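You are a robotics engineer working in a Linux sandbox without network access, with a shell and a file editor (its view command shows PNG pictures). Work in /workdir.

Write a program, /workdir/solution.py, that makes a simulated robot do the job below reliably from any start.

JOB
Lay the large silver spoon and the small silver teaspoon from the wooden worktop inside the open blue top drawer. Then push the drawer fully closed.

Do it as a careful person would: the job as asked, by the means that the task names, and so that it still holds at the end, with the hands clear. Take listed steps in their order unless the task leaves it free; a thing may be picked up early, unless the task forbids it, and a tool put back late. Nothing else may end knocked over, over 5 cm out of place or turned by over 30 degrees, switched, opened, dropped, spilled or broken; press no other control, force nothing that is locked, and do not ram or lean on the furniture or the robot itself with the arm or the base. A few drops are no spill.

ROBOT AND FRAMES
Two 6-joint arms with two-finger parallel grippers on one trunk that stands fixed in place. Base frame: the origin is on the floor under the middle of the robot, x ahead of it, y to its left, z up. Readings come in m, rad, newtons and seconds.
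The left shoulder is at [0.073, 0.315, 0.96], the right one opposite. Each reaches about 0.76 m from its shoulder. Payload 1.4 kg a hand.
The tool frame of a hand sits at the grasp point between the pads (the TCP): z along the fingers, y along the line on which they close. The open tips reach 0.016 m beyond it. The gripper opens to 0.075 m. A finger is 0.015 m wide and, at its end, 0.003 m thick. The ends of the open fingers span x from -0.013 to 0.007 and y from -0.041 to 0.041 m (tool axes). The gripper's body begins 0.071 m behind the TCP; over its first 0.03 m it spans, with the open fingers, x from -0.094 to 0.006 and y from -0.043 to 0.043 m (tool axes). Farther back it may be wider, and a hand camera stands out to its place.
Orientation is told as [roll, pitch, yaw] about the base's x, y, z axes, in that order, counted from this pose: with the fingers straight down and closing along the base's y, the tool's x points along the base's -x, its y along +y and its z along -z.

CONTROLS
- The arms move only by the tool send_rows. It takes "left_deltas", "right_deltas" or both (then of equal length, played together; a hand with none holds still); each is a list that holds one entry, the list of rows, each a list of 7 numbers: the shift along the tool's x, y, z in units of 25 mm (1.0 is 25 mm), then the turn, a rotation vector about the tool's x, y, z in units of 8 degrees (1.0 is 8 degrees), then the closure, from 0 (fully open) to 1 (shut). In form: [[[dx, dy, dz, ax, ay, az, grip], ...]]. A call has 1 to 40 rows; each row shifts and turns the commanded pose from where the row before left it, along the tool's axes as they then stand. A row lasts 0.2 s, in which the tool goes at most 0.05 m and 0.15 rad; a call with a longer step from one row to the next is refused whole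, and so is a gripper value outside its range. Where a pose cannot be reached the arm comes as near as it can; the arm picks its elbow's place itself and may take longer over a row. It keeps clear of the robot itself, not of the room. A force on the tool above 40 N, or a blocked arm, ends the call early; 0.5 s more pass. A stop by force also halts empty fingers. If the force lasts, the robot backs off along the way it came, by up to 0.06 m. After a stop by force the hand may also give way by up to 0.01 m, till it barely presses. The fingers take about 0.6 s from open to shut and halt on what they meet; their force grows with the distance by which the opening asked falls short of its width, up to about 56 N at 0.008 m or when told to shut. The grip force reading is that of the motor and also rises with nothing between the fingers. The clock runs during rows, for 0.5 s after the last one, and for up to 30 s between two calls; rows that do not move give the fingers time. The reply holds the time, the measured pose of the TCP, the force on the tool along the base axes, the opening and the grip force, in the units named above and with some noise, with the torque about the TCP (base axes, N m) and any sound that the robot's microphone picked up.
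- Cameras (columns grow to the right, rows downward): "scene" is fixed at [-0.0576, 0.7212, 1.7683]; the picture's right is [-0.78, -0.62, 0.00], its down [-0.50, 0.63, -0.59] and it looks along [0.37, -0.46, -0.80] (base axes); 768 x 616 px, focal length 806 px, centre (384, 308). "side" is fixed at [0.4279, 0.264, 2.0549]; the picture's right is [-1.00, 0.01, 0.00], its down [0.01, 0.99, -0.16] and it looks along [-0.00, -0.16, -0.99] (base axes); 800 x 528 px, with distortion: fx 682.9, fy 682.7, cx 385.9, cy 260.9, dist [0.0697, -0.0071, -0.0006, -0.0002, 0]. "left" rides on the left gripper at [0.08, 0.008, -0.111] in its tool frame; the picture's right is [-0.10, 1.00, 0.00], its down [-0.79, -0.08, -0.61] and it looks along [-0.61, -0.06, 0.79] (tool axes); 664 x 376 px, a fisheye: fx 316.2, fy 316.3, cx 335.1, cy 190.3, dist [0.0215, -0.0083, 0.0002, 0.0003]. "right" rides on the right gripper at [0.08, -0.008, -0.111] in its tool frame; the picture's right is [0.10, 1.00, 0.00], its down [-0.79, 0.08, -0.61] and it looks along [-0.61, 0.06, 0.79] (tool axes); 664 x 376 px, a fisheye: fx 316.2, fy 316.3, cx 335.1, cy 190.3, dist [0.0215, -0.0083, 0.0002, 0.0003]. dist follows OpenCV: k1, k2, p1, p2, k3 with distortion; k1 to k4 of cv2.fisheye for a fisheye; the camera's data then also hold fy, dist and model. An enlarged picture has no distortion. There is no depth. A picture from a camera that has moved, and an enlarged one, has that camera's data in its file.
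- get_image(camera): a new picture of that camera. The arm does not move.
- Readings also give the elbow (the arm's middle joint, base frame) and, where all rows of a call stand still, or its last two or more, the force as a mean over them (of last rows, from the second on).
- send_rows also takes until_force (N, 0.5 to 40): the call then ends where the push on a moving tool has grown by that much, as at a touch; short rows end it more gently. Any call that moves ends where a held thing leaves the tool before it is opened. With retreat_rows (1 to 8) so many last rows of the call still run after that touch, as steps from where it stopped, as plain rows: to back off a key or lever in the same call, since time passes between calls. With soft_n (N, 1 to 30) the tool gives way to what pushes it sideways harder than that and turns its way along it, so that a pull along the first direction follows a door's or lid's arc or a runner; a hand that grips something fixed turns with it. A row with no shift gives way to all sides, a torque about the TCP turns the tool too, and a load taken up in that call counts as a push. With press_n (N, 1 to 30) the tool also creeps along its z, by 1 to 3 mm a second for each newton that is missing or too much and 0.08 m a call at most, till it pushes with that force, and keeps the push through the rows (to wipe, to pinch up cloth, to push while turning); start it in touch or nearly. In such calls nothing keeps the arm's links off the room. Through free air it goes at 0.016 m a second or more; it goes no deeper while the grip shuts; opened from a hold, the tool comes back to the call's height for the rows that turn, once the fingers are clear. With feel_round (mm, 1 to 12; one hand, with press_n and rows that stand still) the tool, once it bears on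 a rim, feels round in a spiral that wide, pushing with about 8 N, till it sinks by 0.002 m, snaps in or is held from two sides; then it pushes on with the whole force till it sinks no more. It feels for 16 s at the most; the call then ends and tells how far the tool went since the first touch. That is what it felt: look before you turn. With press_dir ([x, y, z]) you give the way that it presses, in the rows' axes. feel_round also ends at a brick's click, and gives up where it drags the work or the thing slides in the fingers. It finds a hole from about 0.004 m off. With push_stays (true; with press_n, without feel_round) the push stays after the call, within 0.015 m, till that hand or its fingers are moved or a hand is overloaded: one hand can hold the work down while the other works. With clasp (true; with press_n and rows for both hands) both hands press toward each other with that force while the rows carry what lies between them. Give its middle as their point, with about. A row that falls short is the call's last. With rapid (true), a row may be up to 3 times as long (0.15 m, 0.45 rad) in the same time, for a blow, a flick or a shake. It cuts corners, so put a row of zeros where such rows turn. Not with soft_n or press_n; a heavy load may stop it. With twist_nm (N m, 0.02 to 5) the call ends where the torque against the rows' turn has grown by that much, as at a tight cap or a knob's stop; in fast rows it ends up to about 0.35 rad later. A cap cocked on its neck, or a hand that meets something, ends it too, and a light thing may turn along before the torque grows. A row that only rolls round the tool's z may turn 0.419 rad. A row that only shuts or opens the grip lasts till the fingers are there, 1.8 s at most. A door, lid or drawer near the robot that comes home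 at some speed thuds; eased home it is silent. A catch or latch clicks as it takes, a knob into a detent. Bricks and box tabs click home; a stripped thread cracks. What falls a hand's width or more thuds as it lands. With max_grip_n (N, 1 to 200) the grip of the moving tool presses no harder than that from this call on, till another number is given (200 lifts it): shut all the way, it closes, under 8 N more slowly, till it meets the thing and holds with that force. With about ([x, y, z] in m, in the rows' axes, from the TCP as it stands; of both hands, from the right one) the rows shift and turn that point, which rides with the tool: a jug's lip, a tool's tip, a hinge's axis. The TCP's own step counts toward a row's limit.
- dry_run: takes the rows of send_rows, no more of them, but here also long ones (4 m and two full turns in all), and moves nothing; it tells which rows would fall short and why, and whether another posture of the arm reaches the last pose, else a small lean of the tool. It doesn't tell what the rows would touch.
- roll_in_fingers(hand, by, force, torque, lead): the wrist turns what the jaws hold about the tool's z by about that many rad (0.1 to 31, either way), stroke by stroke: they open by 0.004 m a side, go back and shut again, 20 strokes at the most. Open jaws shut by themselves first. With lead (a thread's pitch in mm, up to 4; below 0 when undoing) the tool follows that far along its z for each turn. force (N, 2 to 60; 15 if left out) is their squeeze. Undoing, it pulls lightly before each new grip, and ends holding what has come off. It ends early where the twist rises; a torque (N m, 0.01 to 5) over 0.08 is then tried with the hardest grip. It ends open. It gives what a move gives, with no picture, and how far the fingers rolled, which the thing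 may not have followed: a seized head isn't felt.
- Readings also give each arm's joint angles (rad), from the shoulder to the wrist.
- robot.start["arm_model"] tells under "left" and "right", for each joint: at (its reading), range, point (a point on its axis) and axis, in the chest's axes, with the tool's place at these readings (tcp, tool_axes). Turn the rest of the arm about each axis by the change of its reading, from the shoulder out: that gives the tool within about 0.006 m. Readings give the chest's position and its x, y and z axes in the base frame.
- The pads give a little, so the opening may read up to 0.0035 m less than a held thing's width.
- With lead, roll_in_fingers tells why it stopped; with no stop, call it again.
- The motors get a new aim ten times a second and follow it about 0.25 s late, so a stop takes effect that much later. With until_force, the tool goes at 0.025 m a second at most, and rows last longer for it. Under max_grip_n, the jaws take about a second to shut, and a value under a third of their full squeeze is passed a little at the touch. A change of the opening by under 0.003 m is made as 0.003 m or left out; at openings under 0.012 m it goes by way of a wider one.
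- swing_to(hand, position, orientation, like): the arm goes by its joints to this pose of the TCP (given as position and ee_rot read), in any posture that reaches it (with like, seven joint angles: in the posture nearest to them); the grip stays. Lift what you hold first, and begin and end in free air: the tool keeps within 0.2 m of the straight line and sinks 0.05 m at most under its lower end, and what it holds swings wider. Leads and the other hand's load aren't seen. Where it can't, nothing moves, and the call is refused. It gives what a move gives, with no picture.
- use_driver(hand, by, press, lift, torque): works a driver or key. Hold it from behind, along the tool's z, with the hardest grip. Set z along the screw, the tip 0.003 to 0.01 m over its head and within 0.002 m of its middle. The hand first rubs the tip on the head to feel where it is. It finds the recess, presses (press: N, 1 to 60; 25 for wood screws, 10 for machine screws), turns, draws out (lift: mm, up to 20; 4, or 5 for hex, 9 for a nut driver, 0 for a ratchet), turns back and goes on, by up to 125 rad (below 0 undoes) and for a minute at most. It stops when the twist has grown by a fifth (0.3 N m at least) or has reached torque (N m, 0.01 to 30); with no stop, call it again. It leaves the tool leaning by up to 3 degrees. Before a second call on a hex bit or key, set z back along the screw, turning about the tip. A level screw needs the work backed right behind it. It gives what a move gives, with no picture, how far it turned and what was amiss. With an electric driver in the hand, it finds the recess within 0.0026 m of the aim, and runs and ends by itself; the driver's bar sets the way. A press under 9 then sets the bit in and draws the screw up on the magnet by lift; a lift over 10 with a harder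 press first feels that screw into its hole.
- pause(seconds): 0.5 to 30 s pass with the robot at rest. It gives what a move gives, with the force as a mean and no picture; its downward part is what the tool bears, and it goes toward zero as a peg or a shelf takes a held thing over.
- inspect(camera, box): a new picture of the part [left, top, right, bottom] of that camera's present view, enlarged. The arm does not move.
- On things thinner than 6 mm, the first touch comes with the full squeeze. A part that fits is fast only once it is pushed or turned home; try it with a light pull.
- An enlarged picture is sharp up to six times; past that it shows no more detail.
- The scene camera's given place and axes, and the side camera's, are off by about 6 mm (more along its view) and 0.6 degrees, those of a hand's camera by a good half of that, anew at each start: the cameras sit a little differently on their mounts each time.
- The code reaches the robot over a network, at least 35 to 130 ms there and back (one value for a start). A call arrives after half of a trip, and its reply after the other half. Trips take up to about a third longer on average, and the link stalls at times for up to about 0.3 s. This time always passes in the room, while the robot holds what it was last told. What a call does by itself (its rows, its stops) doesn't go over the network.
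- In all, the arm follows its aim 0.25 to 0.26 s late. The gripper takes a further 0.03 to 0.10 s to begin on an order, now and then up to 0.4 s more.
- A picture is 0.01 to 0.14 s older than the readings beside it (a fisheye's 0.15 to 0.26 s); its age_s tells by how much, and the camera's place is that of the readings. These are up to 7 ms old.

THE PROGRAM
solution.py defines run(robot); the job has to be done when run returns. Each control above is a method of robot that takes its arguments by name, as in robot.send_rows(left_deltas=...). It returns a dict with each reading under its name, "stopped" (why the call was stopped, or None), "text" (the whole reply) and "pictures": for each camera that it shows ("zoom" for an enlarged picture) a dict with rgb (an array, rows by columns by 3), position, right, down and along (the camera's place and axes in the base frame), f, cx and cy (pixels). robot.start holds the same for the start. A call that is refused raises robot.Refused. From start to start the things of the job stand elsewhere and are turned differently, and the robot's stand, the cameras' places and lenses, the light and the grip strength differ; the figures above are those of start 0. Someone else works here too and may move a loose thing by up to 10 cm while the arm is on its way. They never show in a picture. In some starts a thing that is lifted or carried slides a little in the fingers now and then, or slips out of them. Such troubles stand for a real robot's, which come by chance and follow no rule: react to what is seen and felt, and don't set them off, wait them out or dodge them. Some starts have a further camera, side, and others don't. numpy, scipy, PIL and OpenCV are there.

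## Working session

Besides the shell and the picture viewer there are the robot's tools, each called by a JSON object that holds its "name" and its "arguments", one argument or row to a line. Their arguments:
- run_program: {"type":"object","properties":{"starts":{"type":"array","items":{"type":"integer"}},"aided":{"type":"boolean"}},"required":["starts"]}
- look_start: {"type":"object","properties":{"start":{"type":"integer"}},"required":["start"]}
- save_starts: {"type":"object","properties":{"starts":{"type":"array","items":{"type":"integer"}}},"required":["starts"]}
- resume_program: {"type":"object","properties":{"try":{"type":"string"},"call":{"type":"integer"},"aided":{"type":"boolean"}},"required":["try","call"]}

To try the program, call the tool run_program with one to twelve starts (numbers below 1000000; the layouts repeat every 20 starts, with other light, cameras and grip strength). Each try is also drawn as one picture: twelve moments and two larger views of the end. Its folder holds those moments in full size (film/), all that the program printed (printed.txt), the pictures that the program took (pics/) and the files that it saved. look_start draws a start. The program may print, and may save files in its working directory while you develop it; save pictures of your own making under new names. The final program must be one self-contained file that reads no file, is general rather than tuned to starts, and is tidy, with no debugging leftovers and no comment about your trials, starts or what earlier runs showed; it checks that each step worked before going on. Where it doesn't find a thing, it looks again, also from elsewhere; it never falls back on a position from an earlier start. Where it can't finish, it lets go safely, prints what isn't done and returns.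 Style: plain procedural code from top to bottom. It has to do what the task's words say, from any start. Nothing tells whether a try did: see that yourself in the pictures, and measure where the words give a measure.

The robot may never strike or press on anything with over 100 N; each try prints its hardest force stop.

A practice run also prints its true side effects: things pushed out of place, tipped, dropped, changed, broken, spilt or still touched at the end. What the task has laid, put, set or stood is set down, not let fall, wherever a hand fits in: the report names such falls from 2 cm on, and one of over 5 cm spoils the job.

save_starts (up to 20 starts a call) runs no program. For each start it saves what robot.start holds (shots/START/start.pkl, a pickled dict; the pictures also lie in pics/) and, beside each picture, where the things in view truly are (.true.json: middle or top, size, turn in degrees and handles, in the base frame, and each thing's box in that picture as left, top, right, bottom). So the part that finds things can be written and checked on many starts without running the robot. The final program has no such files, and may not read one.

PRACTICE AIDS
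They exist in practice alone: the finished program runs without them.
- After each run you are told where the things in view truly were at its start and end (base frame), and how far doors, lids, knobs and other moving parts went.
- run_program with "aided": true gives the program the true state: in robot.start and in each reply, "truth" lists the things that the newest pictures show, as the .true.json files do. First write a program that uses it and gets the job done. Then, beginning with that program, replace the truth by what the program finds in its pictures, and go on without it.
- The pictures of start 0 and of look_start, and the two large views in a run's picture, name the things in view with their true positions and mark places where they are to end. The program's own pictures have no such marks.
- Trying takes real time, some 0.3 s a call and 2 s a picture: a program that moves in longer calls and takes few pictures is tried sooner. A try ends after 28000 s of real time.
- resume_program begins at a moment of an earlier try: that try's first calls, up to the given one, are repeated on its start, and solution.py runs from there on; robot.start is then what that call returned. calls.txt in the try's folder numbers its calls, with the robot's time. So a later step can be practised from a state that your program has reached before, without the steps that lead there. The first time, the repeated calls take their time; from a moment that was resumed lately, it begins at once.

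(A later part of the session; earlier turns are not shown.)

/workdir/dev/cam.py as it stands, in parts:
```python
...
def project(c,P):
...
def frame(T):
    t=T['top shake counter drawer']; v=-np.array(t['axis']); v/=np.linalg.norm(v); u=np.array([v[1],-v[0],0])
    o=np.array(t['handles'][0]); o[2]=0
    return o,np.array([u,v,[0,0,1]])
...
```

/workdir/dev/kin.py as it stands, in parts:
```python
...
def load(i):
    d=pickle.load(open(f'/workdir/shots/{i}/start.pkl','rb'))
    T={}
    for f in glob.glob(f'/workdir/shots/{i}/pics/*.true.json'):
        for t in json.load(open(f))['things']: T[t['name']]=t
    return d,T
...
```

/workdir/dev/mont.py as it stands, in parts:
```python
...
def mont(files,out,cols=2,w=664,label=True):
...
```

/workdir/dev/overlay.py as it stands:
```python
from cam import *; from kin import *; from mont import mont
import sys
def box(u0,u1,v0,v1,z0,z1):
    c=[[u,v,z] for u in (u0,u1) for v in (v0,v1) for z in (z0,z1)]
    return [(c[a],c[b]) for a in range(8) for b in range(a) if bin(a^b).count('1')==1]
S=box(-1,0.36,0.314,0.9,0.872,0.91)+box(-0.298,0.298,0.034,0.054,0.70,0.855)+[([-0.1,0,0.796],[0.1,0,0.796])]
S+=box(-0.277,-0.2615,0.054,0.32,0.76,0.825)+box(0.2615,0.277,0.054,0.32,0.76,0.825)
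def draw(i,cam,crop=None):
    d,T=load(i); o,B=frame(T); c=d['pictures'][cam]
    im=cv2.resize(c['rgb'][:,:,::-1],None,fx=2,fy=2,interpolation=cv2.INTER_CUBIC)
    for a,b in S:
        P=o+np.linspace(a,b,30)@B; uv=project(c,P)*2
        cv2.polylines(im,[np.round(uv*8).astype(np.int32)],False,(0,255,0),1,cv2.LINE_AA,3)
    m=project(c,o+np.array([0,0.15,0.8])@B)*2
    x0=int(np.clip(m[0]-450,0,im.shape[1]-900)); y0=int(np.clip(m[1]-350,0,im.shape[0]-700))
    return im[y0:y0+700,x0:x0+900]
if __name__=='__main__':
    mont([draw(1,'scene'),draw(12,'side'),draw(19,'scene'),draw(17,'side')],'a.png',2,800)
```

View /workdir/dev/a.png

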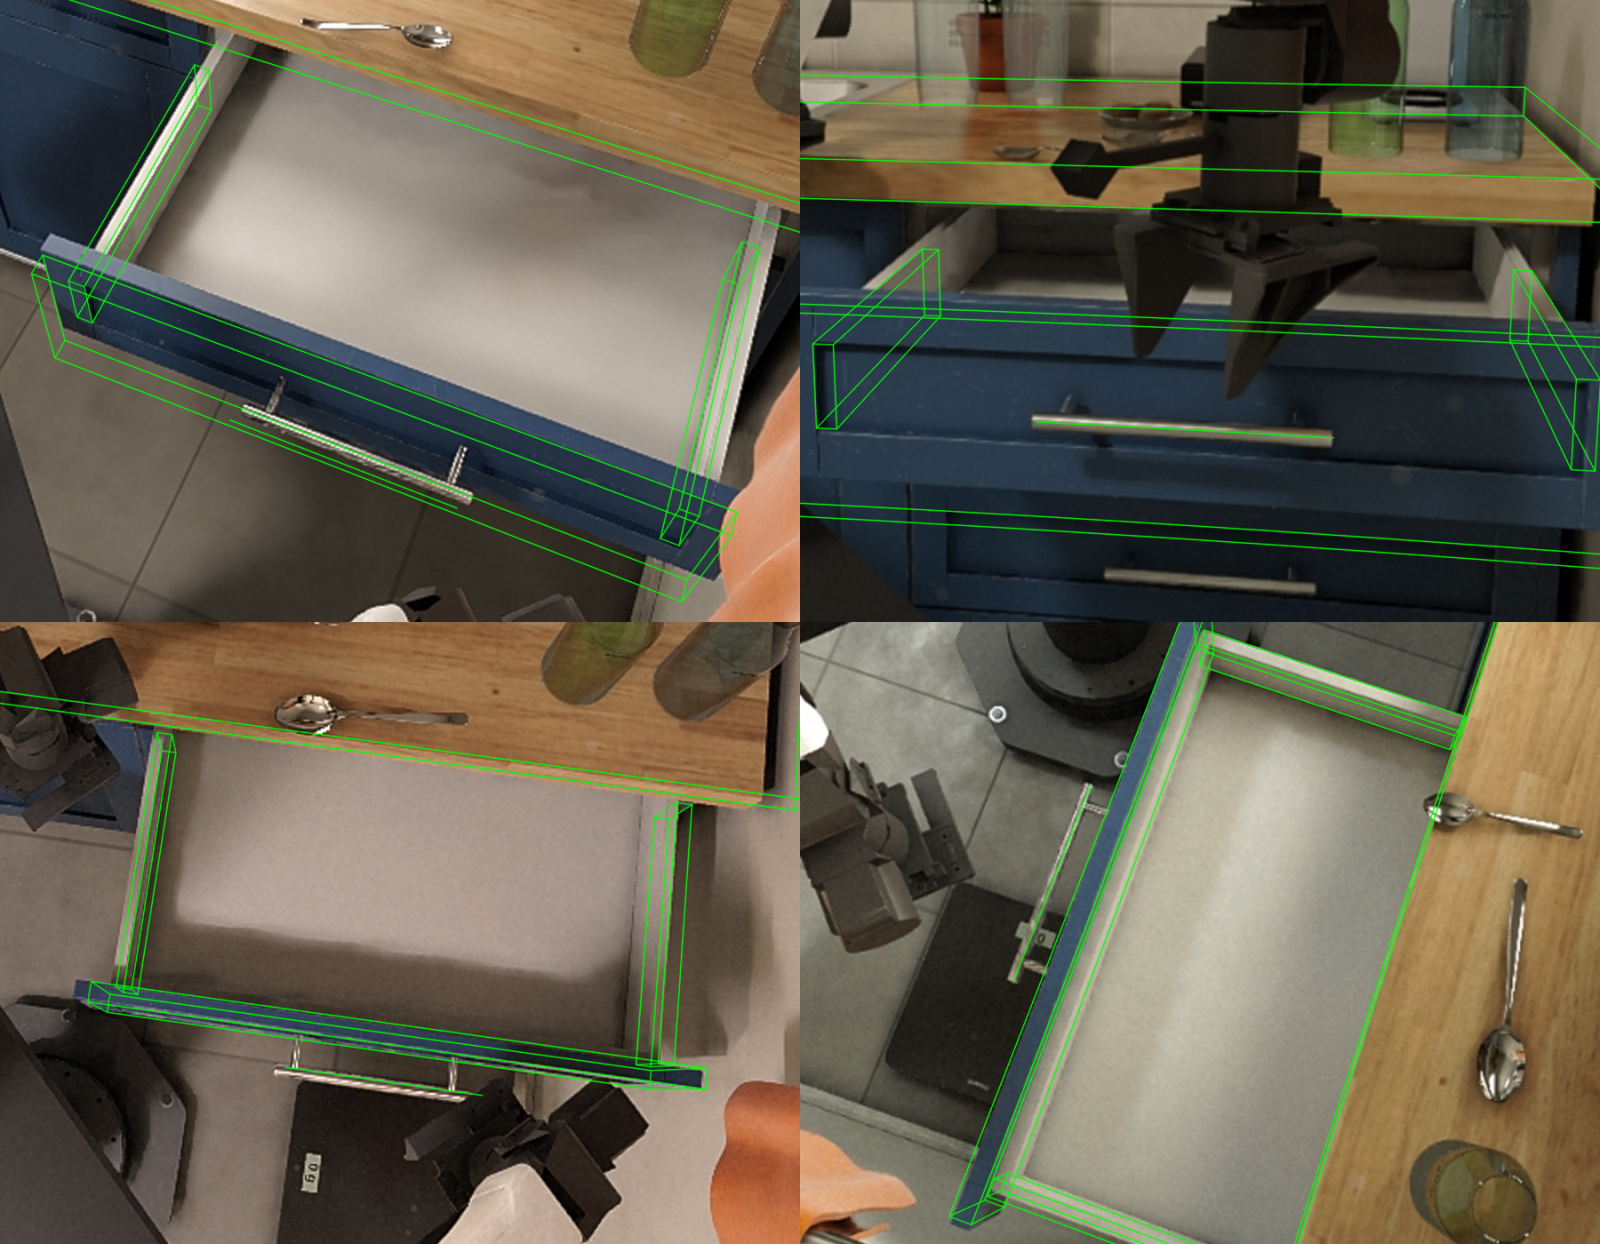

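```bash
cd /workdir/dev; python3 - <<'EOF'
import overlay as O
from overlay import *
O.S[:]=box(-1,0.345,0.314,0.9,0.87,0.91)+box(-0.298,0.298,0.035,0.054,0.725,0.867)+[([-0.1,0,0.796],[0.1,0,0.796])]+box(-0.277,-0.2615,0.054,0.32,0.76,0.842)+box(0.2615,0.277,0.054,0.32,0.76,0.842)
def plate(i,cam):
    d,T=load(i); c=d['pictures'][cam]; im=c['rgb'][:,:,::-1].copy()
    for a,b in box(-0.075,0.17,-0.45,0.45,0.85,0.90):
        cv2.polylines(im,[np.round(project(c,np.linspace(a,b,20))*8).astype(np.int32)],False,(0,255,0),1,cv2.LINE_AA,3)
    return im
mont([draw(14,'scene'),draw(4,'side'),draw(18,'scene'),plate(0,'side'),plate(14,'side'),plate(6,'scene')],'a.png',3,560)
EOF
```

```text
(no output)
```

View /workdir/dev/a.png

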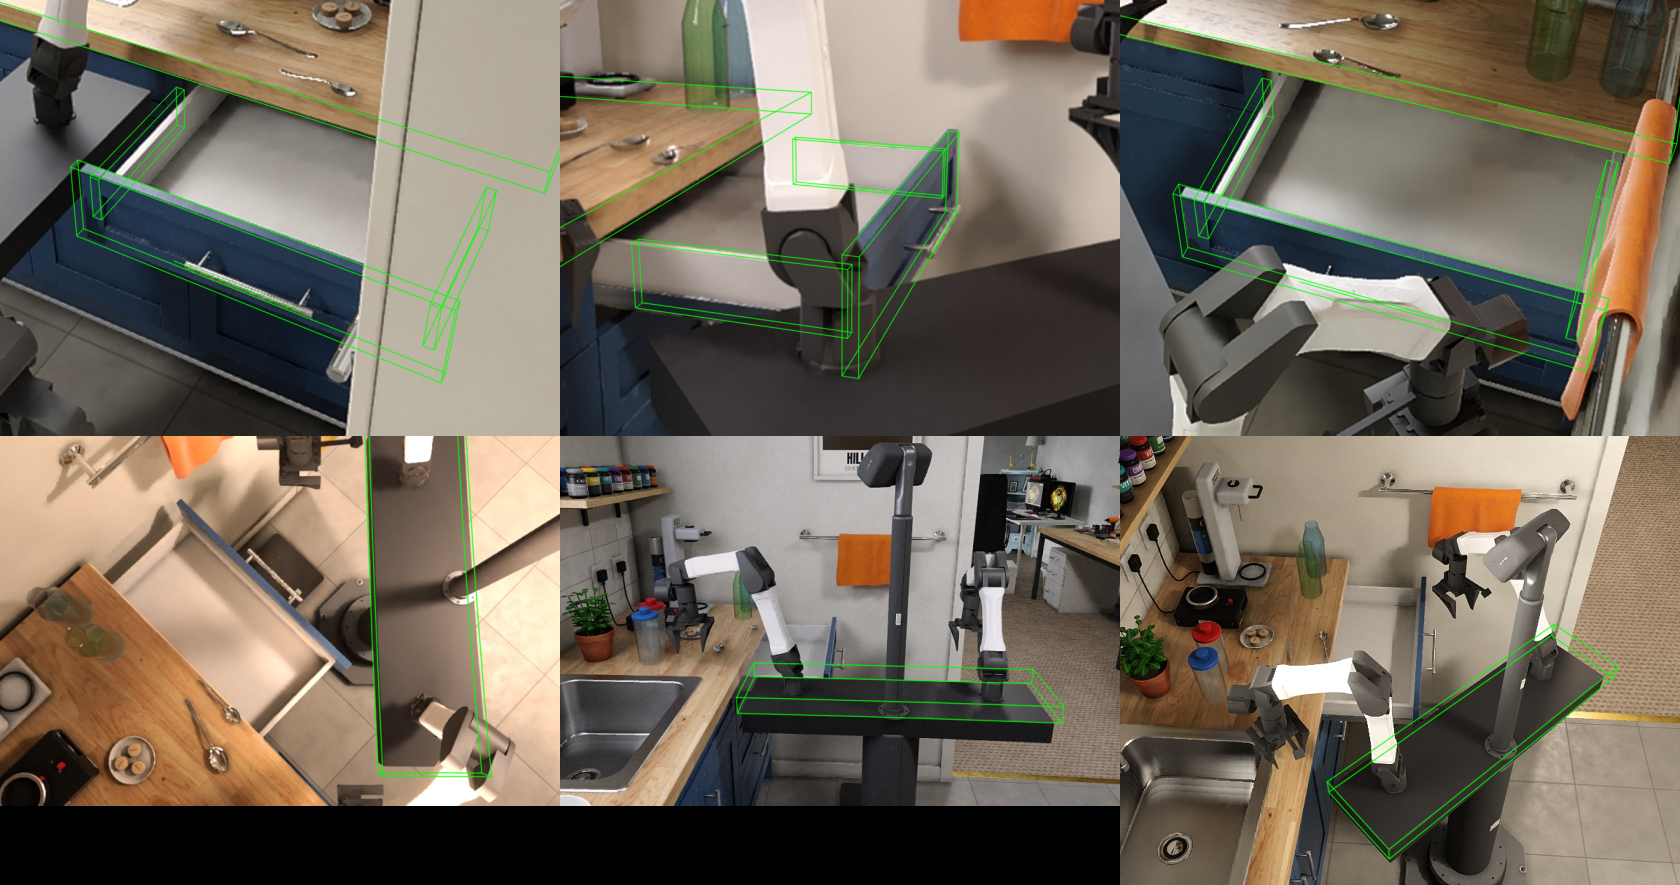

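{"name": "save_starts", "arguments": {
  "starts": [20,21,22,23,24,25,26,27,28,29,30,31,32,33,34,35,36,37,38,39]
}}

```text
shots/20: start.pkl, pics/000_scene.true.json, pics/000_right.true.json, pics/000_left.true.json, pics/000_side.true.json
shots/21: start.pkl, pics/000_scene.true.json, pics/000_right.true.json, pics/000_left.true.json, pics/000_side.true.json
shots/22: start.pkl, pics/000_scene.true.json, pics/000_right.true.json, pics/000_left.true.json, pics/000_side.true.json
shots/23: start.pkl, pics/000_scene.true.json, pics/000_right.true.json, pics/000_left.true.json, pics/000_side.true.json
shots/24: start.pkl, pics/000_scene.true.json, pics/000_right.true.json, pics/000_left.true.json, pics/000_side.true.json
shots/25: start.pkl, pics/000_scene.true.json, pics/000_right.true.json, pics/000_left.true.json, pics/000_side.true.json
shots/26: start.pkl, pics/000_scene.true.json, pics/000_right.true.json, pics/000_left.true.json, pics/000_side.true.json
shots/27: start.pkl, pics/000_scene.true.json, pics/000_right.true.json, pics/000_left.true.json, pics/000_side.true.json
shots/28: start.pkl, pics/000_scene.true.json, pics/000_right.true.json, pics/000_left.true.json, pics/000_side.true.json
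shots/29: start.pkl, pics/000_scene.true.json, pics/000_right.true.json, pics/000_left.true.json, pics/000_side.true.json
shots/30: start.pkl, pics/000_scene.true.json, pics/000_right.true.json, pics/000_left.true.json, pics/000_side.true.json
shots/31: start.pkl, pics/000_scene.true.json, pics/000_right.true.json, pics/000_left.true.json, pics/000_side.true.json
shots/32: start.pkl, pics/000_scene.true.json, pics/000_right.true.json, pics/000_left.true.json, pics/000_side.true.json
shots/33: start.pkl, pics/000_scene.true.json, pics/000_right.true.json, pics/000_left.true.json, pics/000_side.true.json
shots/34: start.pkl, pics/000_scene.true.json, pics/000_right.true.json, pics/000_left.true.json, pics/000_side.true.json
shots/35: start.pkl, pics/000_scene.true.json, pics/000_right.true.json, pics/000_left.true.json, pics/000_side.true.json
shots/36: start.pkl, pics/000_scene.true.json, pics/000_right.true.json, pics/000_left.true.json, pics/000_side.true.json
shots/37: start.pkl, pics/000_scene.true.json, pics/000_right.true.json, pics/000_left.true.json, pics/000_side.true.json
shots/38: start.pkl, pics/000_scene.true.json, pics/000_right.true.json, pics/000_left.true.json, pics/000_side.true.json
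shots/39: start.pkl, pics/000_scene.true.json, pics/000_right.true.json, pics/000_left.true.json, pics/000_side.true.json
```

{"name": "save_starts", "arguments": {
  "starts": [40,41,42,43,44,45,46,47,48,49,50,51,52,53,54,55,56,57,58,59]
}}

```text
shots/40: start.pkl, pics/000_scene.true.json, pics/000_right.true.json, pics/000_left.true.json, pics/000_side.true.json
shots/41: start.pkl, pics/000_scene.true.json, pics/000_right.true.json, pics/000_left.true.json, pics/000_side.true.json
shots/42: start.pkl, pics/000_scene.true.json, pics/000_right.true.json, pics/000_left.true.json, pics/000_side.true.json
shots/43: start.pkl, pics/000_scene.true.json, pics/000_right.true.json, pics/000_left.true.json, pics/000_side.true.json
shots/44: start.pkl, pics/000_scene.true.json, pics/000_right.true.json, pics/000_left.true.json, pics/000_side.true.json
shots/45: start.pkl, pics/000_scene.true.json, pics/000_right.true.json, pics/000_left.true.json, pics/000_side.true.json
shots/46: start.pkl, pics/000_scene.true.json, pics/000_right.true.json, pics/000_left.true.json, pics/000_side.true.json
shots/47: start.pkl, pics/000_scene.true.json, pics/000_right.true.json, pics/000_left.true.json, pics/000_side.true.json
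shots/48: start.pkl, pics/000_scene.true.json, pics/000_right.true.json, pics/000_left.true.json
shots/49: start.pkl, pics/000_scene.true.json, pics/000_right.true.json, pics/000_left.true.json, pics/000_side.true.json
shots/50: start.pkl, pics/000_scene.true.json, pics/000_right.true.json, pics/000_left.true.json, pics/000_side.true.json
shots/51: start.pkl, pics/000_scene.true.json, pics/000_right.true.json, pics/000_left.true.json, pics/000_side.true.json
shots/52: start.pkl, pics/000_scene.true.json, pics/000_right.true.json, pics/000_left.true.json, pics/000_side.true.json
shots/53: start.pkl, pics/000_scene.true.json, pics/000_right.true.json, pics/000_left.true.json, pics/000_side.true.json
shots/54: start.pkl, pics/000_scene.true.json, pics/000_right.true.json, pics/000_left.true.json, pics/000_side.true.json
shots/55: start.pkl, pics/000_scene.true.json, pics/000_right.true.json, pics/000_left.true.json, pics/000_side.true.json
shots/56: start.pkl, pics/000_scene.true.json, pics/000_right.true.json, pics/000_left.true.json, pics/000_side.true.json
shots/57: start.pkl, pics/000_scene.true.json, pics/000_right.true.json, pics/000_left.true.json, pics/000_side.true.json
shots/58: start.pkl, pics/000_scene.true.json, pics/000_right.true.json, pics/000_left.true.json, pics/000_side.true.json
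shots/59: start.pkl, pics/000_scene.true.json, pics/000_right.true.json, pics/000_left.true.json, pics/000_side.true.json
```

```bash
cd /workdir/dev; python3 -c "
from kin import *
for i in range(20):
    out=[]
    for j in (i,i+20,i+40):
        d,T=load(j); s=d['pictures']['scene']
        out.append((tuple(T['top shake counter drawer']['handles'][0]),tuple(T['spoon']['centre']),tuple(T['teaspoon']['centre']),tuple(d['left_position'][:2]),tuple(np.round(s['position'],2).tolist())))
    print(i,[len(set(o[k] for o in out)) for k in range(3)],[o[4] for o in out])
"
cat > furn.py <<'EOF'
from cam import *; from kin import *; from mont import mont
import time
from scipy.optimize import minimize
TOP,UNDER,FLOOR,FRONT_TOP,FRONT_FOOT=0.91,0.87,0.76,0.867,0.725
def warmth(rgb):
    f=cv2.GaussianBlur(rgb.astype(np.float32),(0,0),0.8)+12
    w=np.log(f[...,0]/f[...,2])
    return w-np.percentile(w,35)
def sample(c,img,P,fill=0):
    uv=project(c,P).astype(np.float32)
    sh=uv.shape[:-1]; uv=uv.reshape(sh[0],-1,2)
    return cv2.remap(img,uv[...,0],uv[...,1],cv2.INTER_LINEAR,borderValue=fill).reshape(sh+img.shape[2:])
def axes(yaw):
    c,s=np.cos(yaw),np.sin(yaw); return np.array([[c,s,0],[-s,c,0],[0,0,1]])
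def find(c):
    w=warmth(c['rgb'])
    cls=np.dstack([np.clip((w-0.15)/0.25,0,1),np.clip((-w-0.15)/0.25,0,1),np.ones_like(w)]).astype(np.float32)
    cls[...,2]=(1-cls[...,0]-cls[...,1])*np.clip(c['rgb'].max(2)/60.,0,1)
    res=0.005; g=np.arange(-0.75,0.75,res); U,V=np.meshgrid(g,g); mid=np.array([0.5,0.15,0])
    def mean(a,u0,u1,v0,v1):
        b=cv2.blur(a,(max(1,round((u1-u0)/res)),max(1,round((v1-v0)/res))),borderType=cv2.BORDER_CONSTANT)
        return np.roll(b,(-round((v0+v1)/2/res),-round((u0+u1)/2/res)),(0,1))
    def score(yaw):
        B=axes(yaw); P=mid+np.stack([U,V,0*U],-1)@B
        cv_=(c['position']-mid)@B[1]
        lo=sample(c,cls,P+[0,0,FRONT_TOP]); hi=sample(c,cls,P+[0,0,TOP])
        wood=np.where(V>cv_,lo[...,0],hi[...,0]); grey=np.where(V>cv_,lo[...,2],hi[...,2])
        blue=np.ascontiguousarray(lo[...,1]); pale=np.ascontiguousarray(lo[...,2])
        edge=mean(wood,-0.3,0.3,0,0.02)+mean(grey,-0.24,0.24,-0.02,0)+mean(np.ascontiguousarray(hi[...,0]),-0.3,0.3,0.01,0.07)
        front=2*mean(blue,-0.298,0.298,0,0.02)-mean(blue,-0.24,0.24,0.025,0.045)+mean(pale,-0.24,0.24,0.025,0.15)\
              -0.5*mean(blue,0.30,0.34,0,0.02)-0.5*mean(blue,-0.34,-0.30,0,0.02)+0.5*mean(blue,0.26,0.298,0,0.02)+0.5*mean(blue,-0.298,-0.26,0,0.02)
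        gaps=np.arange(30,90); st=np.stack([np.roll(edge,-k,0) for k in gaps])
        tot=front+st.max(0); i,j=np.unravel_index(tot.argmax(),tot.shape); gap=gaps[st[:,i,j].argmax()]*res
        return tot[i,j],yaw,mid+np.array([g[j],g[i]+gap,0])@B,gap
    best=max((score(a) for a in np.radians(np.arange(-180,180,4))),key=lambda s:s[0])
    best=max((score(best[1]+a) for a in np.radians(np.arange(-3,3.1,0.5))),key=lambda s:s[0])
    return best
if __name__=='__main__':
  for i in range(60):
    d,T=load(i); o,B=frame(T); c=d['pictures']['scene']
    t=time.time(); s,yaw,O,gap=find(c)
    print(i,'%.2f'%s,'yaw err %.1f'%np.degrees(yaw-np.arctan2(B[0,1],B[0,0])),np.round((B@(O-o)-[0,0.314,0])[:2]*1000),'gap %.3f'%gap,'%.1fs'%(time.time()-t))
EOF
python3 furn.py
```

```text
0 [1, 1, 1] [(-0.06, 0.72, 1.77), (0.07, -1.03, 1.67), (-0.41, 0.83, 1.93)]
1 [1, 1, 1] [(0.2, -0.44, 1.85), (0.11, -0.6, 1.67), (-0.09, 0.6, 1.81)]
2 [1, 1, 1] [(-0.07, 0.52, 1.8), (-0.2, 0.52, 1.7), (-0.06, 0.48, 1.83)]
3 [1, 1, 1] [(0.4, -0.03, 1.98), (-0.2, 0.58, 1.96), (-0.08, 0.43, 1.67)]
4 [1, 1, 1] [(-0.2, 0.92, 2.02), (-0.42, 0.71, 2.0), (0.04, 0.66, 1.85)]
5 [1, 1, 1] [(0.6, -0.24, 1.96), (-0.07, 0.61, 2.03), (-0.0, 0.46, 1.71)]
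6 [1, 1, 1] [(-0.6, 0.87, 2.26), (-0.18, 0.68, 2.11), (0.01, -0.85, 1.98)]
7 [1, 1, 1] [(-0.17, 0.62, 1.74), (-0.13, 0.56, 1.77), (-0.19, 0.51, 1.78)]
8 [1, 1, 1] [(0.09, 0.42, 1.79), (-0.05, 0.6, 2.06), (0.56, -0.09, 1.97)]
9 [1, 1, 1] [(0.08, 0.57, 1.71), (0.04, 0.76, 2.02), (-0.21, 0.72, 1.89)]
10 [1, 1, 1] [(0.56, -0.2, 1.94), (0.69, 0.02, 1.96), (0.12, -0.8, 1.93)]
11 [1, 1, 1] [(0.09, 0.48, 1.74), (0.11, 0.42, 1.79), (0.24, -1.05, 1.88)]
12 [1, 1, 1] [(0.08, 0.49, 1.73), (0.35, -0.61, 1.79), (0.17, 0.43, 1.81)]
13 [1, 1, 1] [(0.54, -0.05, 1.97), (0.33, 0.28, 1.93), (0.16, -0.91, 1.83)]
14 [1, 1, 1] [(0.94, -0.78, 1.9), (0.6, -0.99, 1.77), (0.76, -0.51, 1.74)]
15 [1, 1, 1] [(0.09, 0.68, 1.61), (0.1, 0.7, 1.59), (0.07, 0.7, 2.07)]
16 [1, 1, 1] [(-0.02, -0.78, 1.99), (-0.12, 0.45, 1.65), (0.49, -0.1, 2.0)]
17 [1, 1, 1] [(-0.01, 0.59, 2.1), (-0.02, 0.6, 2.09), (0.04, 0.6, 1.65)]
18 [1, 1, 1] [(-0.0, -0.77, 1.96), (0.17, -0.57, 1.72), (-0.09, 0.68, 1.76)]
19 [1, 1, 1] [(0.31, -0.12, 1.96), (0.12, 0.61, 1.65), (0.11, 0.59, 1.68)]
0 5.39 yaw err 1.0 [-19.  22.] gap 0.285 3.2s
1 5.96 yaw err 0.5 [-12.  26.] gap 0.295 3.6s
2 6.03 yaw err 0.0 [ 4. -5.] gap 0.280 1.8s
3 6.39 yaw err 0.5 [-1. 12.] gap 0.285 2.9s
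4 5.26 yaw err 0.5 [-22.  11.] gap 0.285 3.2s
5 5.03 yaw err 0.0 [ 4. 10.] gap 0.280 2.3s
6 5.45 yaw err 1.0 [-62.  32.] gap 0.285 2.9s
7 5.17 yaw err 0.0 [-36.  15.] gap 0.280 2.2s
8 5.71 yaw err -0.5 [ 9. 10.] gap 0.285 3.1s
9 5.75 yaw err 0.5 [34.  3.] gap 0.280 2.0s
10 5.47 yaw err -0.5 [-10.  20.] gap 0.280 3.0s
11 6.02 yaw err 0.5 [-1.  8.] gap 0.285 2.2s
12 5.69 yaw err 0.5 [-6. 13.] gap 0.275 3.2s
13 5.56 yaw err 0.0 [-1.  5.] gap 0.285 2.0s
14 4.72 yaw err 2.0 [10. 11.] gap 0.295 3.0s
15 5.70 yaw err 0.5 [-51.  22.] gap 0.270 2.1s
16 5.04 yaw err 0.5 [-21.   7.] gap 0.295 3.0s
17 5.96 yaw err 0.0 [-20.  11.] gap 0.285 1.9s
18 5.74 yaw err 1.5 [-39.   2.] gap 0.290 2.9s
19 6.24 yaw err -0.5 [-6.  4.] gap 0.285 1.9s
20 4.48 yaw err 137.5 [-1076.  -558.] gap 0.335 2.9s
21 5.69 yaw err 1.0 [-14.  22.] gap 0.295 2.0s
22 5.11 yaw err -0.5 [4. 8.] gap 0.285 2.9s
23 5.53 yaw err 1.0 [-7. 28.] gap 0.285 2.0s
24 5.09 yaw err 0.5 [-17.   1.] gap 0.285 2.9s
25 5.67 yaw err 0.0 [ 4. 20.] gap 0.280 1.9s
26 5.66 yaw err 0.5 [-46.  -3.] gap 0.275 3.0s
27 5.27 yaw err 1.0 [ 6. 37.] gap 0.285 1.9s
28 5.31 yaw err 0.5 [44. 12.] gap 0.280 1.8s
29 6.41 yaw err 0.5 [24. 13.] gap 0.280 1.7s
30 5.97 yaw err -0.5 [-0. 10.] gap 0.280 1.8s
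31 5.64 yaw err 1.0 [ 9. 21.] gap 0.285 2.9s
32 4.55 yaw err 0.0 [14.  6.] gap 0.290 2.8s
33 6.45 yaw err 0.0 [-6.  0.] gap 0.285 2.7s
34 5.82 yaw err 1.0 [-28. -15.] gap 0.285 2.9s
35 5.72 yaw err 0.5 [-16.  13.] gap 0.275 2.9s
36 5.18 yaw err -1.0 [-11.   2.] gap 0.285 2.8s
37 5.87 yaw err 0.0 [20.  1.] gap 0.285 2.7s
38 6.09 yaw err 1.0 [-33. -14.] gap 0.285 2.8s
39 5.53 yaw err -1.0 [-26.  -3.] gap 0.275 2.7s
40 4.80 yaw err 0.5 [33.  1.] gap 0.290 2.9s
41 5.85 yaw err 0.5 [88. 22.] gap 0.285 3.0s
42 5.77 yaw err 0.0 [-61.  10.] gap 0.285 3.0s
43 5.40 yaw err 0.5 [-31.  16.] gap 0.285 3.4s
44 6.29 yaw err 1.0 [26. 22.] gap 0.285 3.3s
45 6.02 yaw err -0.5 [19. 13.] gap 0.285 3.2s
46 5.38 yaw err 0.5 [-56.  -8.] gap 0.295 3.1s
47 6.03 yaw err 0.0 [4. 5.] gap 0.285 3.5s
48 5.48 yaw err 0.0 [-96.   6.] gap 0.280 3.1s
49 4.78 yaw err -1.0 [141.   4.] gap 0.285 3.2s
50 5.80 yaw err 1.0 [-88. -20.] gap 0.290 3.2s
51 4.64 yaw err 1.0 [-61.  20.] gap 0.305 2.2s
52 6.27 yaw err 0.0 [-11.  16.] gap 0.280 3.3s
53 4.07 yaw err 1.0 [-63.   6.] gap 0.290 2.2s
54 5.78 yaw err 1.5 [3. 1.] gap 0.295 2.8s
55 6.36 yaw err 0.5 [-6. 13.] gap 0.280 3.2s
56 5.34 yaw err -0.5 [-171.   -5.] gap 0.280 3.2s
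57 5.45 yaw err -0.5 [165.  17.] gap 0.290 3.2s
58 5.32 yaw err 0.0 [14.  0.] gap 0.285 3.5s
59 5.57 yaw err -0.5 [-1.  8.] gap 0.280 3.4s
```

```bash
cd /workdir/dev; python3 -c "
from furn import *
ims=[]
for i in [20,56,57,49,48,41,50,53,51,40,32,34]:
    d,T=load(i); im=d['pictures']['scene']['rgb'][:,:,::-1].copy(); cv2.putText(im,str(i),(10,40),0,1.3,(0,255,0),2); ims.append(im)
mont(ims,'a.png',4,400)
"
```

```text
(no output)
```

View /workdir/dev/a.png

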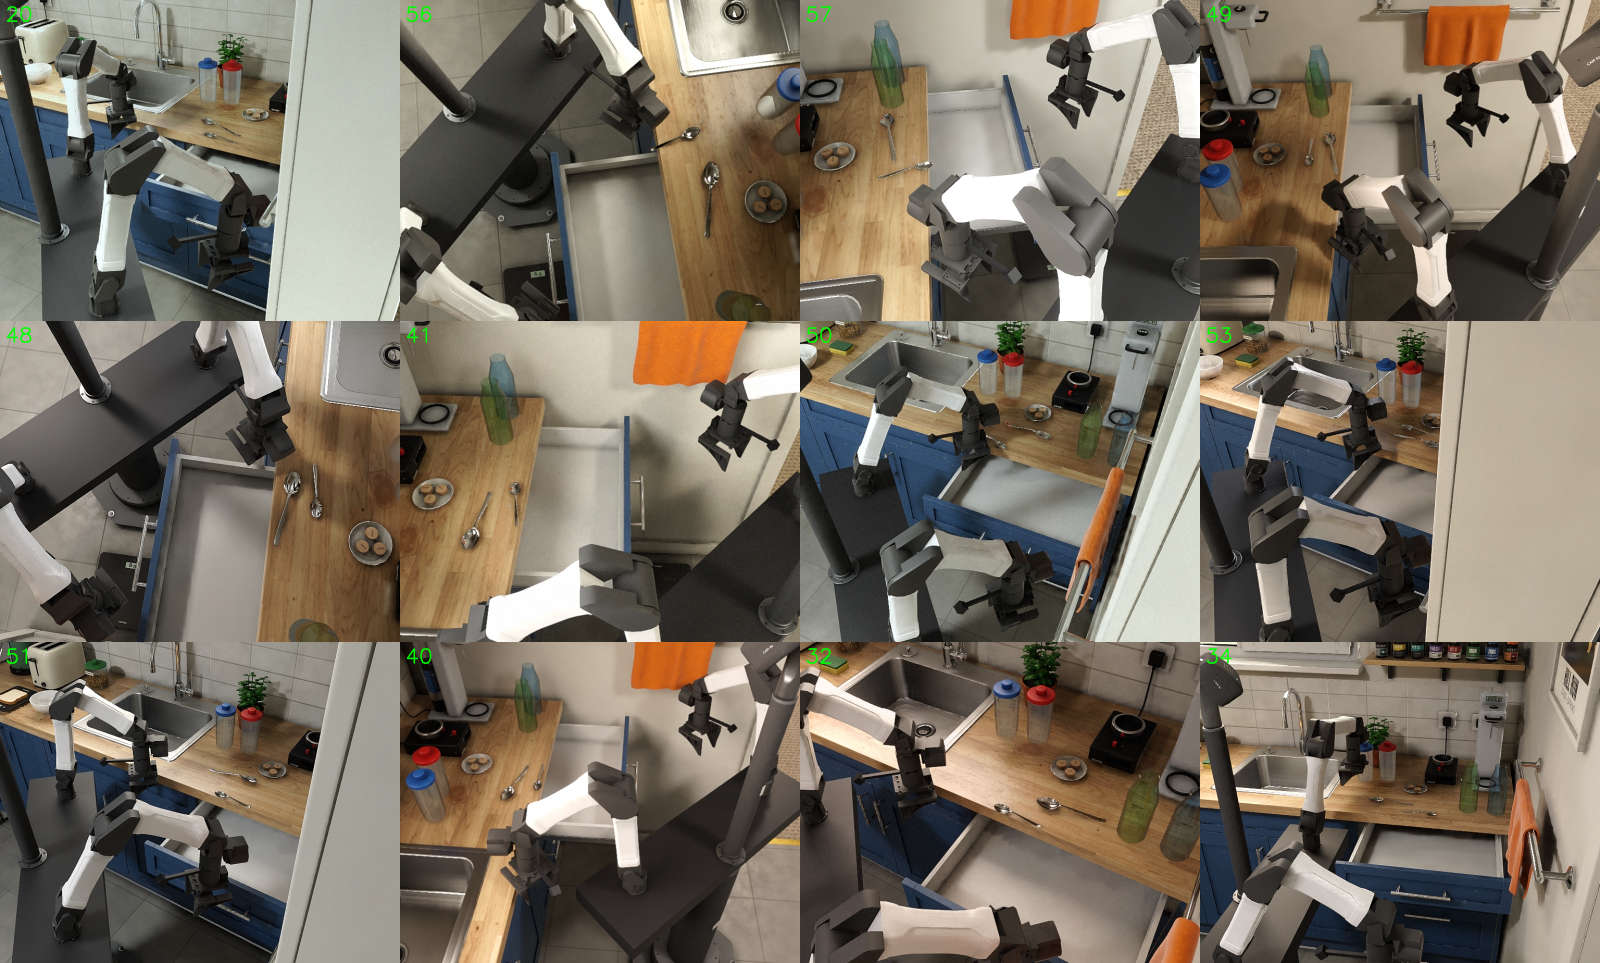

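```bash
cd /workdir/dev; mkdir -p parts; cat > parts/00_head.py <<'EOF'
"""Lay the spoon and the teaspoon from the worktop in the open drawer, then push it shut.

The left arm does the work. A fixed camera finds the drawer and the spoons, the hand's
camera guides each grasp, and every height is taken by touch.

The "kitchen frame" has its origin under the worktop's front edge at the drawer's middle:
u runs to the right along the edge, v into the worktop, z up from the floor.
"""
from types import SimpleNamespace

import cv2
import numpy as np
from scipy.optimize import least_squares, minimize
from scipy.spatial.transform import Rotation

UP = np.array([0.0, 0.0, 1.0])

# Furniture (m).
WORKTOP_Z, WORKTOP_UNDER_Z = 0.91, 0.87
DRAWER_FLOOR_Z, DRAWER_WALL_Z = 0.76, 0.842
FRONT_FOOT_Z, FRONT_TOP_Z = 0.725, 0.867
FRONT_HALF, INSIDE_HALF = 0.298, 0.2615
SHUT_V = 0.041                      # the front's face lies this far under the worktop when shut

EOF
cat > parts/10_cam.py <<'EOF'

# ---------------------------------------------------------------- cameras

def camera_axes(cam):
    return np.array([cam["right"], cam["down"], cam["along"]], float)


def project(cam, points):
    """Pixels at which a camera shows points of the base frame."""
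    x, y, z = np.moveaxis((points - cam["position"]) @ camera_axes(cam).T, -1, 0)
    if cam.get("model") == "fisheye":
        radius = np.hypot(x, y) + 1e-12
        angle = np.arctan2(radius, z)
        scale = angle * np.polyval([*cam["dist"][::-1], 1.0], angle ** 2) / radius
        x, y = x * scale, y * scale
    else:
        z = np.maximum(z, 1e-3)
        x, y = x / z, y / z
        if "dist" in cam:
            k1, k2, _, _, k3 = cam["dist"]
            scale = np.polyval([k3, k2, k1, 1.0], np.minimum(x * x + y * y, 2.0))
            x, y = x * scale, y * scale
    return np.stack([cam["cx"] + cam["f"] * x, cam["cy"] + cam.get("fy", cam["f"]) * y], -1)


def sample(cam, image, points):
    """Values of an image of that camera at points of the base frame; 0 outside of it."""
    pixels = project(cam, points).astype(np.float32)
    grid = pixels.reshape(pixels.shape[0], -1, 2)
    values = cv2.remap(image, grid[..., 0], grid[..., 1], cv2.INTER_LINEAR)
    return values.reshape(pixels.shape[:-1] + image.shape[2:])


def level_axes(yaw):
    """Rows: the level direction at that yaw, the one to its left, and up."""
    c, s = np.cos(yaw), np.sin(yaw)
    return np.array([[c, s, 0.0], [-s, c, 0.0], [0.0, 0.0, 1.0]])


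def log_colour(rgb, blur):
    return np.log(cv2.GaussianBlur(rgb.astype(np.float32), (0, 0), blur) + 12.0)

EOF
cat > parts/20_drawer.py <<'EOF'

# ---------------------------------------------------------------- finding the drawer

def furniture(front):
    """Boxes (low corner, high corner) in the kitchen frame, with the drawer's face at v = front."""
    wall = INSIDE_HALF + 0.015
    return np.array([
        [[-2.0, 0.0, WORKTOP_UNDER_Z], [0.345, 0.62, WORKTOP_Z]],
        [[-FRONT_HALF, front, FRONT_FOOT_Z], [FRONT_HALF, front + 0.019, FRONT_TOP_Z]],
        [[-wall, front + 0.019, 0.748], [-INSIDE_HALF, front + 0.5, DRAWER_WALL_Z]],
        [[INSIDE_HALF, front + 0.019, 0.748], [wall, front + 0.5, DRAWER_WALL_Z]],
        [[-0.1, front - 0.041, 0.790], [0.1, front - 0.029, 0.802]],
        [[-wall, front + 0.019, 0.748], [wall, front + 0.033, DRAWER_WALL_Z]],
        [[-wall, front + 0.019, 0.748], [wall, front + 0.5, DRAWER_FLOOR_Z]],
    ])


def make_kitchen(x, y, yaw, front):
    return SimpleNamespace(origin=np.array([x, y, 0.0]), yaw=yaw, axes=level_axes(yaw), front=front)


def to_base(kitchen, points):
    return kitchen.origin + np.asarray(points, float) @ kitchen.axes


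def to_kitchen(kitchen, points):
    return (points - kitchen.origin) @ kitchen.axes.T


def guess_kitchens(cam):
    """Likeliest places where a wooden edge, a pale gap and a blue strip run side by side."""
    colour = log_colour(cam["rgb"], 0.8)
    warmth = colour[..., 0] - colour[..., 2]
    warmth -= np.percentile(warmth, 35)
    wood, blue = np.clip((warmth - 0.15) / 0.25, 0, 1), np.clip((-warmth - 0.15) / 0.25, 0, 1)
    pale = (1 - wood - blue) * np.clip(cam["rgb"].max(2) / 60.0, 0, 1)
    kinds = np.dstack([wood, blue, pale]).astype(np.float32)
    cell, middle = 0.007, np.array([0.4, 0.15, 0.0])
    steps = np.arange(-0.8, 0.8, cell)
    u, v = np.meshgrid(steps, steps)
    gaps = np.arange(round(0.15 / cell), round(0.44 / cell))

    def band(image, half, near, far):
        size = (round(2 * half / cell), round((far - near) / cell))
        mean = cv2.blur(np.ascontiguousarray(image), size, borderType=cv2.BORDER_CONSTANT)
        return np.roll(mean, -round((near + far) / 2 / cell), 0)

    guesses = []
    for yaw in np.radians(np.arange(-180, 180, 3)):
        axes = level_axes(yaw)
        grid = middle + np.stack([u, v, 0 * u], -1) @ axes
        low = sample(cam, kinds, grid + UP * FRONT_TOP_Z)
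        high = sample(cam, kinds, grid + UP * WORKTOP_Z)
        rim = np.where((v > (cam["position"] - middle) @ axes[1])[..., None], low, high)
        edge = (band(rim[..., 0], 0.3, 0, 0.021) + band(rim[..., 2], 0.24, -0.021, 0)
                + band(high[..., 0], 0.3, 0.01, 0.07))
        edge[(grid @ axes[1] < 0.25) | (np.linalg.norm(grid, axis=2) > 1.0)] = -9
        front = (2 * band(low[..., 1], FRONT_HALF, 0, 0.021) - band(low[..., 1], 0.24, 0.028, 0.049)
                 + band(low[..., 2], 0.24, 0.028, 0.15))
        fronts = np.stack([np.roll(front, gap, 0) for gap in gaps])
        total = edge + fronts.max(0)
        at = np.unravel_index(total.argmax(), total.shape)
        guesses.append((total[at], *grid[at][:2], yaw, -cell * gaps[fronts[(..., *at)].argmax()]))
    guesses = np.array(guesses)
    score = guesses[:, 0]
    peaks = guesses[(score >= np.roll(score, 1)) & (score > np.roll(score, -1))]
    return peaks[np.argsort(-peaks[:, 0])[:2]]


def furniture_edges(front, eye):
    """Points on the furniture's edges that can be seen from eye, their directions, and
    whether they slide with the drawer (all in the kitchen frame)."""
    boxes = furniture(front)
    points, directions, slides = [], [], []
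    for index, box in enumerate(boxes[:5]):
        low, high = np.maximum(box[0], [-0.6, -1, 0]), np.minimum(box[1], [1, 0.25, 1])
        for axis in range(3):
            for corner in ((0, 0), (0, 1), (1, 0), (1, 1)):
                start = np.where(np.insert(corner, axis, 0), high, low)
                spacing = 0.02 if axis == 0 else 0.008
                for along in np.arange(low[axis] + 0.004, high[axis], spacing):
                    points.append(np.where(np.arange(3) == axis, along, start))
                    directions.append(np.eye(3)[axis])
                    slides.append(index > 0)
    points = np.array(points)
    solid = np.vstack([boxes, [[[-2, SHUT_V, 0], [0.32, 0.6, WORKTOP_UNDER_Z]]]])
    reach = (solid[None] + [[0.001], [-0.001]] - points[:, None, None]) / (eye - points)[:, None, None]
    enter, leave = reach.min(2).max(2), reach.max(2).min(2)
    seen = ~np.any((enter < leave) & (leave > 0), 1)
    return points[seen], np.array(directions)[seen], np.array(slides)[seen]


def edge_maps(cam, spread):
    """For each of 12 directions, how clearly the picture has an edge that runs that way."""
    colour = log_colour(cam["rgb"], 0.8)
    gx, gy = (cv2.Sobel(colour, cv2.CV_32F, *order) / 8 for order in ((1, 0), (0, 1)))
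    maps = []
    for angle in np.arange(12) * np.pi / 12:
        across = np.abs(gy * np.cos(angle) - gx * np.sin(angle)).max(2)
        along = np.abs(gx * np.cos(angle) + gy * np.sin(angle)).max(2)
        strength = np.maximum(across - 2.5 * along, 0)
        strength = cv2.GaussianBlur((strength / (strength + 0.03)).astype(np.float32), (0, 0), spread)
        maps.append(strength - cv2.GaussianBlur(strength, (0, 0), 12))
    return np.array(maps)


def fit_kitchen(cam, guess, coarse, fine):
    """Lay the furniture's edges on the picture, starting from a guess."""
    start = make_kitchen(*guess)
    points, directions, slides = furniture_edges(start.front, to_kitchen(start, cam["position"]))

    def agreement(shift, maps):
        du, dv, turn, slide, dz = shift
        axes = level_axes(start.yaw + turn)
        world = to_base(start, [du, dv, dz]) + (points + np.outer(slides, [0, slide, 0])) @ axes
        pixels = project(cam, world)
        run = project(cam, world + 0.005 * directions @ axes) - pixels
        way = np.round(np.arctan2(run[:, 1], run[:, 0]) * 12 / np.pi).astype(int) % 12
        x, y = np.round(pixels).astype(int).T
        shown = (x >= 0) & (y >= 0) & (x < maps.shape[2]) & (y < maps.shape[1])
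        return maps[way[shown], y[shown], x[shown]].sum() / len(points)

    def climb(shift, maps, size):
        simplex = shift + np.vstack([np.zeros(5), np.diag([1, 1, 2, 1, 1]) * size])
        return minimize(lambda s: (s[4] / 0.15) ** 2 - agreement(s, maps), shift, method="Nelder-Mead",
                        options=dict(initial_simplex=simplex, xatol=5e-4, maxfev=300))

    tries = [np.array([du, dv, turn, slide, 0]) for du in np.arange(-0.28, 0.281, 0.007)
             for dv in (-0.014, -0.007, 0, 0.007) for turn in (-0.02, 0, 0.02) for slide in (0, 0.008)]
    tries.sort(key=lambda shift: -agreement(shift, coarse))
    best = min((climb(climb(shift, coarse, 0.008).x, fine, 0.003) for shift in tries[:60:6]),
               key=lambda result: result.fun)
    du, dv, turn, slide, _ = best.x
    return -best.fun, make_kitchen(*to_base(start, [du, dv, 0])[:2], start.yaw + turn, start.front + slide)


def find_kitchen(cam):
    """The kitchen's place as one picture shows it, and how well its edges fit."""
    coarse, fine = edge_maps(cam, 2.5), edge_maps(cam, 1.0)
    return max((fit_kitchen(cam, guess[1:], coarse, fine) for guess in guess_kitchens(cam)),
               key=lambda fit: fit[0])

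EOF
cat parts/*.py > sol.py; cat > t_furn.py <<'EOF'
import sys,time
from kin import load; from cam import frame
from sol import *
from multiprocessing import Pool
cv2.setNumThreads(1)
camname=sys.argv[3] if len(sys.argv)>3 else 'scene'
def one(i):
    d,T=load(i); o,B=frame(T)
    if camname not in d['pictures']: return ''
    c=d['pictures'][camname]
    t=time.time(); s,k=find_kitchen(c)
    e=(B@(k.origin-o)-[0,0.314,0])[:2]*1000
    return '%d s%.2f y%.1f u%d v%d f%d %.0fs'%(i,s,np.degrees(k.yaw-np.arctan2(B[0,1],B[0,0])),e[0],e[1],(k.front+0.279)*1000,time.time()-t)
with Pool(2) as p: r=p.map(one,range(int(sys.argv[1]),int(sys.argv[2])))
for k in range(0,len(r),4): print(' | '.join('%-36s'%x for x in r[k:k+4]))
EOF
OMP_NUM_THREADS=1 python3 t_furn.py 0 60
```

```text
0 s0.15 y0.7 u-16 v14 f0 5s          | 1 s0.25 y-0.4 u9 v23 f-7 4s          | 2 s0.20 y-0.4 u10 v-8 f-2 4s         | 3 s0.22 y0.1 u1 v8 f-3 4s           
4 s0.18 y0.2 u7 v5 f-4 5s            | 5 s0.12 y-0.5 u-4 v7 f0 5s           | 6 s0.23 y0.7 u5 v26 f-1 4s           | 7 s0.16 y-0.1 u-27 v10 f2 5s        
8 s0.14 y-0.1 u-1 v4 f-4 5s          | 9 s0.16 y0.3 u-16 v-1 f-1 5s         | 10 s0.17 y-0.6 u-2 v15 f1 4s         | 11 s0.18 y0.3 u1 v1 f-3 5s          
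12 s0.14 y0.3 u-35 v9 f4 5s          | 13 s0.18 y0.2 u4 v-1 f0 5s           | 14 s0.14 y0.9 u6 v10 f-1 4s          | 15 s0.17 y0.5 u-10 v19 f0 4s        
16 s0.19 y0.3 u-1 v2 f-6 5s          | 17 s0.20 y0.1 u-12 v5 f0 4s          | 18 s0.19 y-0.0 u5 v3 f0 4s           | 19 s0.20 y-0.1 u-5 v-1 f0 5s        
20 s0.11 y1.2 u-124 v25 f-9 5s       | 21 s0.21 y-0.5 u23 v4 f-2 5s         | 22 s0.23 y0.0 u5 v6 f-6 4s           | 23 s0.21 y0.7 u8 v24 f-4 5s         
24 s0.13 y0.9 u-20 v-4 f0 5s         | 25 s0.17 y0.1 u3 v15 f0 4s           | 26 s0.19 y0.1 u-21 v-7 f1 4s         | 27 s0.15 y1.0 u12 v31 f-1 5s        
28 s0.15 y0.3 u-21 v8 f0 5s          | 29 s0.13 y0.6 u9 v7 f1 4s            | 30 s0.16 y-0.4 u1 v5 f0 4s           | 31 s0.20 y0.6 u3 v16 f-5 4s         
32 s0.14 y0.1 u12 v9 f-4 5s          | 33 s0.20 y0.1 u-2 v-5 f-3 4s         | 34 s0.20 y0.0 u-5 v-20 f0 5s         | 35 s0.16 y0.2 u6 v10 f-3 5s         
36 s0.18 y-0.4 u-23 v-4 f-2 4s       | 37 s0.19 y0.0 u21 v-2 f-6 4s         | 38 s0.19 y0.4 u17 v-18 f2 4s         | 39 s0.15 y-0.2 u0 v-5 f-4 5s        
40 s0.20 y-0.5 u9 v-6 f-3 5s         | 41 s0.15 y0.4 u26 v19 f-8 4s         | 42 s0.23 y0.3 u-2 v5 f-6 5s          | 43 s0.17 y0.2 u-26 v4 f1 5s         
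44 s0.18 y0.7 u25 v18 f-4 5s         | 45 s0.15 y-0.0 u18 v8 f-5 4s         | 46 s0.16 y0.5 u-5 v-8 f-2 5s         | 47 s0.14 y0.1 u-7 v0 f-2 5s         
48 s0.14 y0.1 u-6 v3 f-1 4s          | 49 s0.15 y-0.1 u7 v0 f-3 4s          | 50 s0.13 y0.7 u46 v-15 f-3 4s        | 51 s0.13 y0.2 u-56 v21 f-8 5s       
52 s0.18 y0.3 u-5 v11 f0 4s          | 53 s0.10 y1.1 u-14 v4 f-5 4s         | 54 s0.13 y-0.3 u-2 v-2 f-18 4s       | 55 s0.20 y0.6 u6 v10 f-2 4s         
56 s0.14 y-0.7 u5 v-10 f0 4s         | 57 s0.16 y-0.2 u28 v9 f-6 4s         | 58 s0.14 y-0.4 u8 v-2 f-6 4s         | 59 s0.15 y-0.1 u-3 v2 f0 4s         
```

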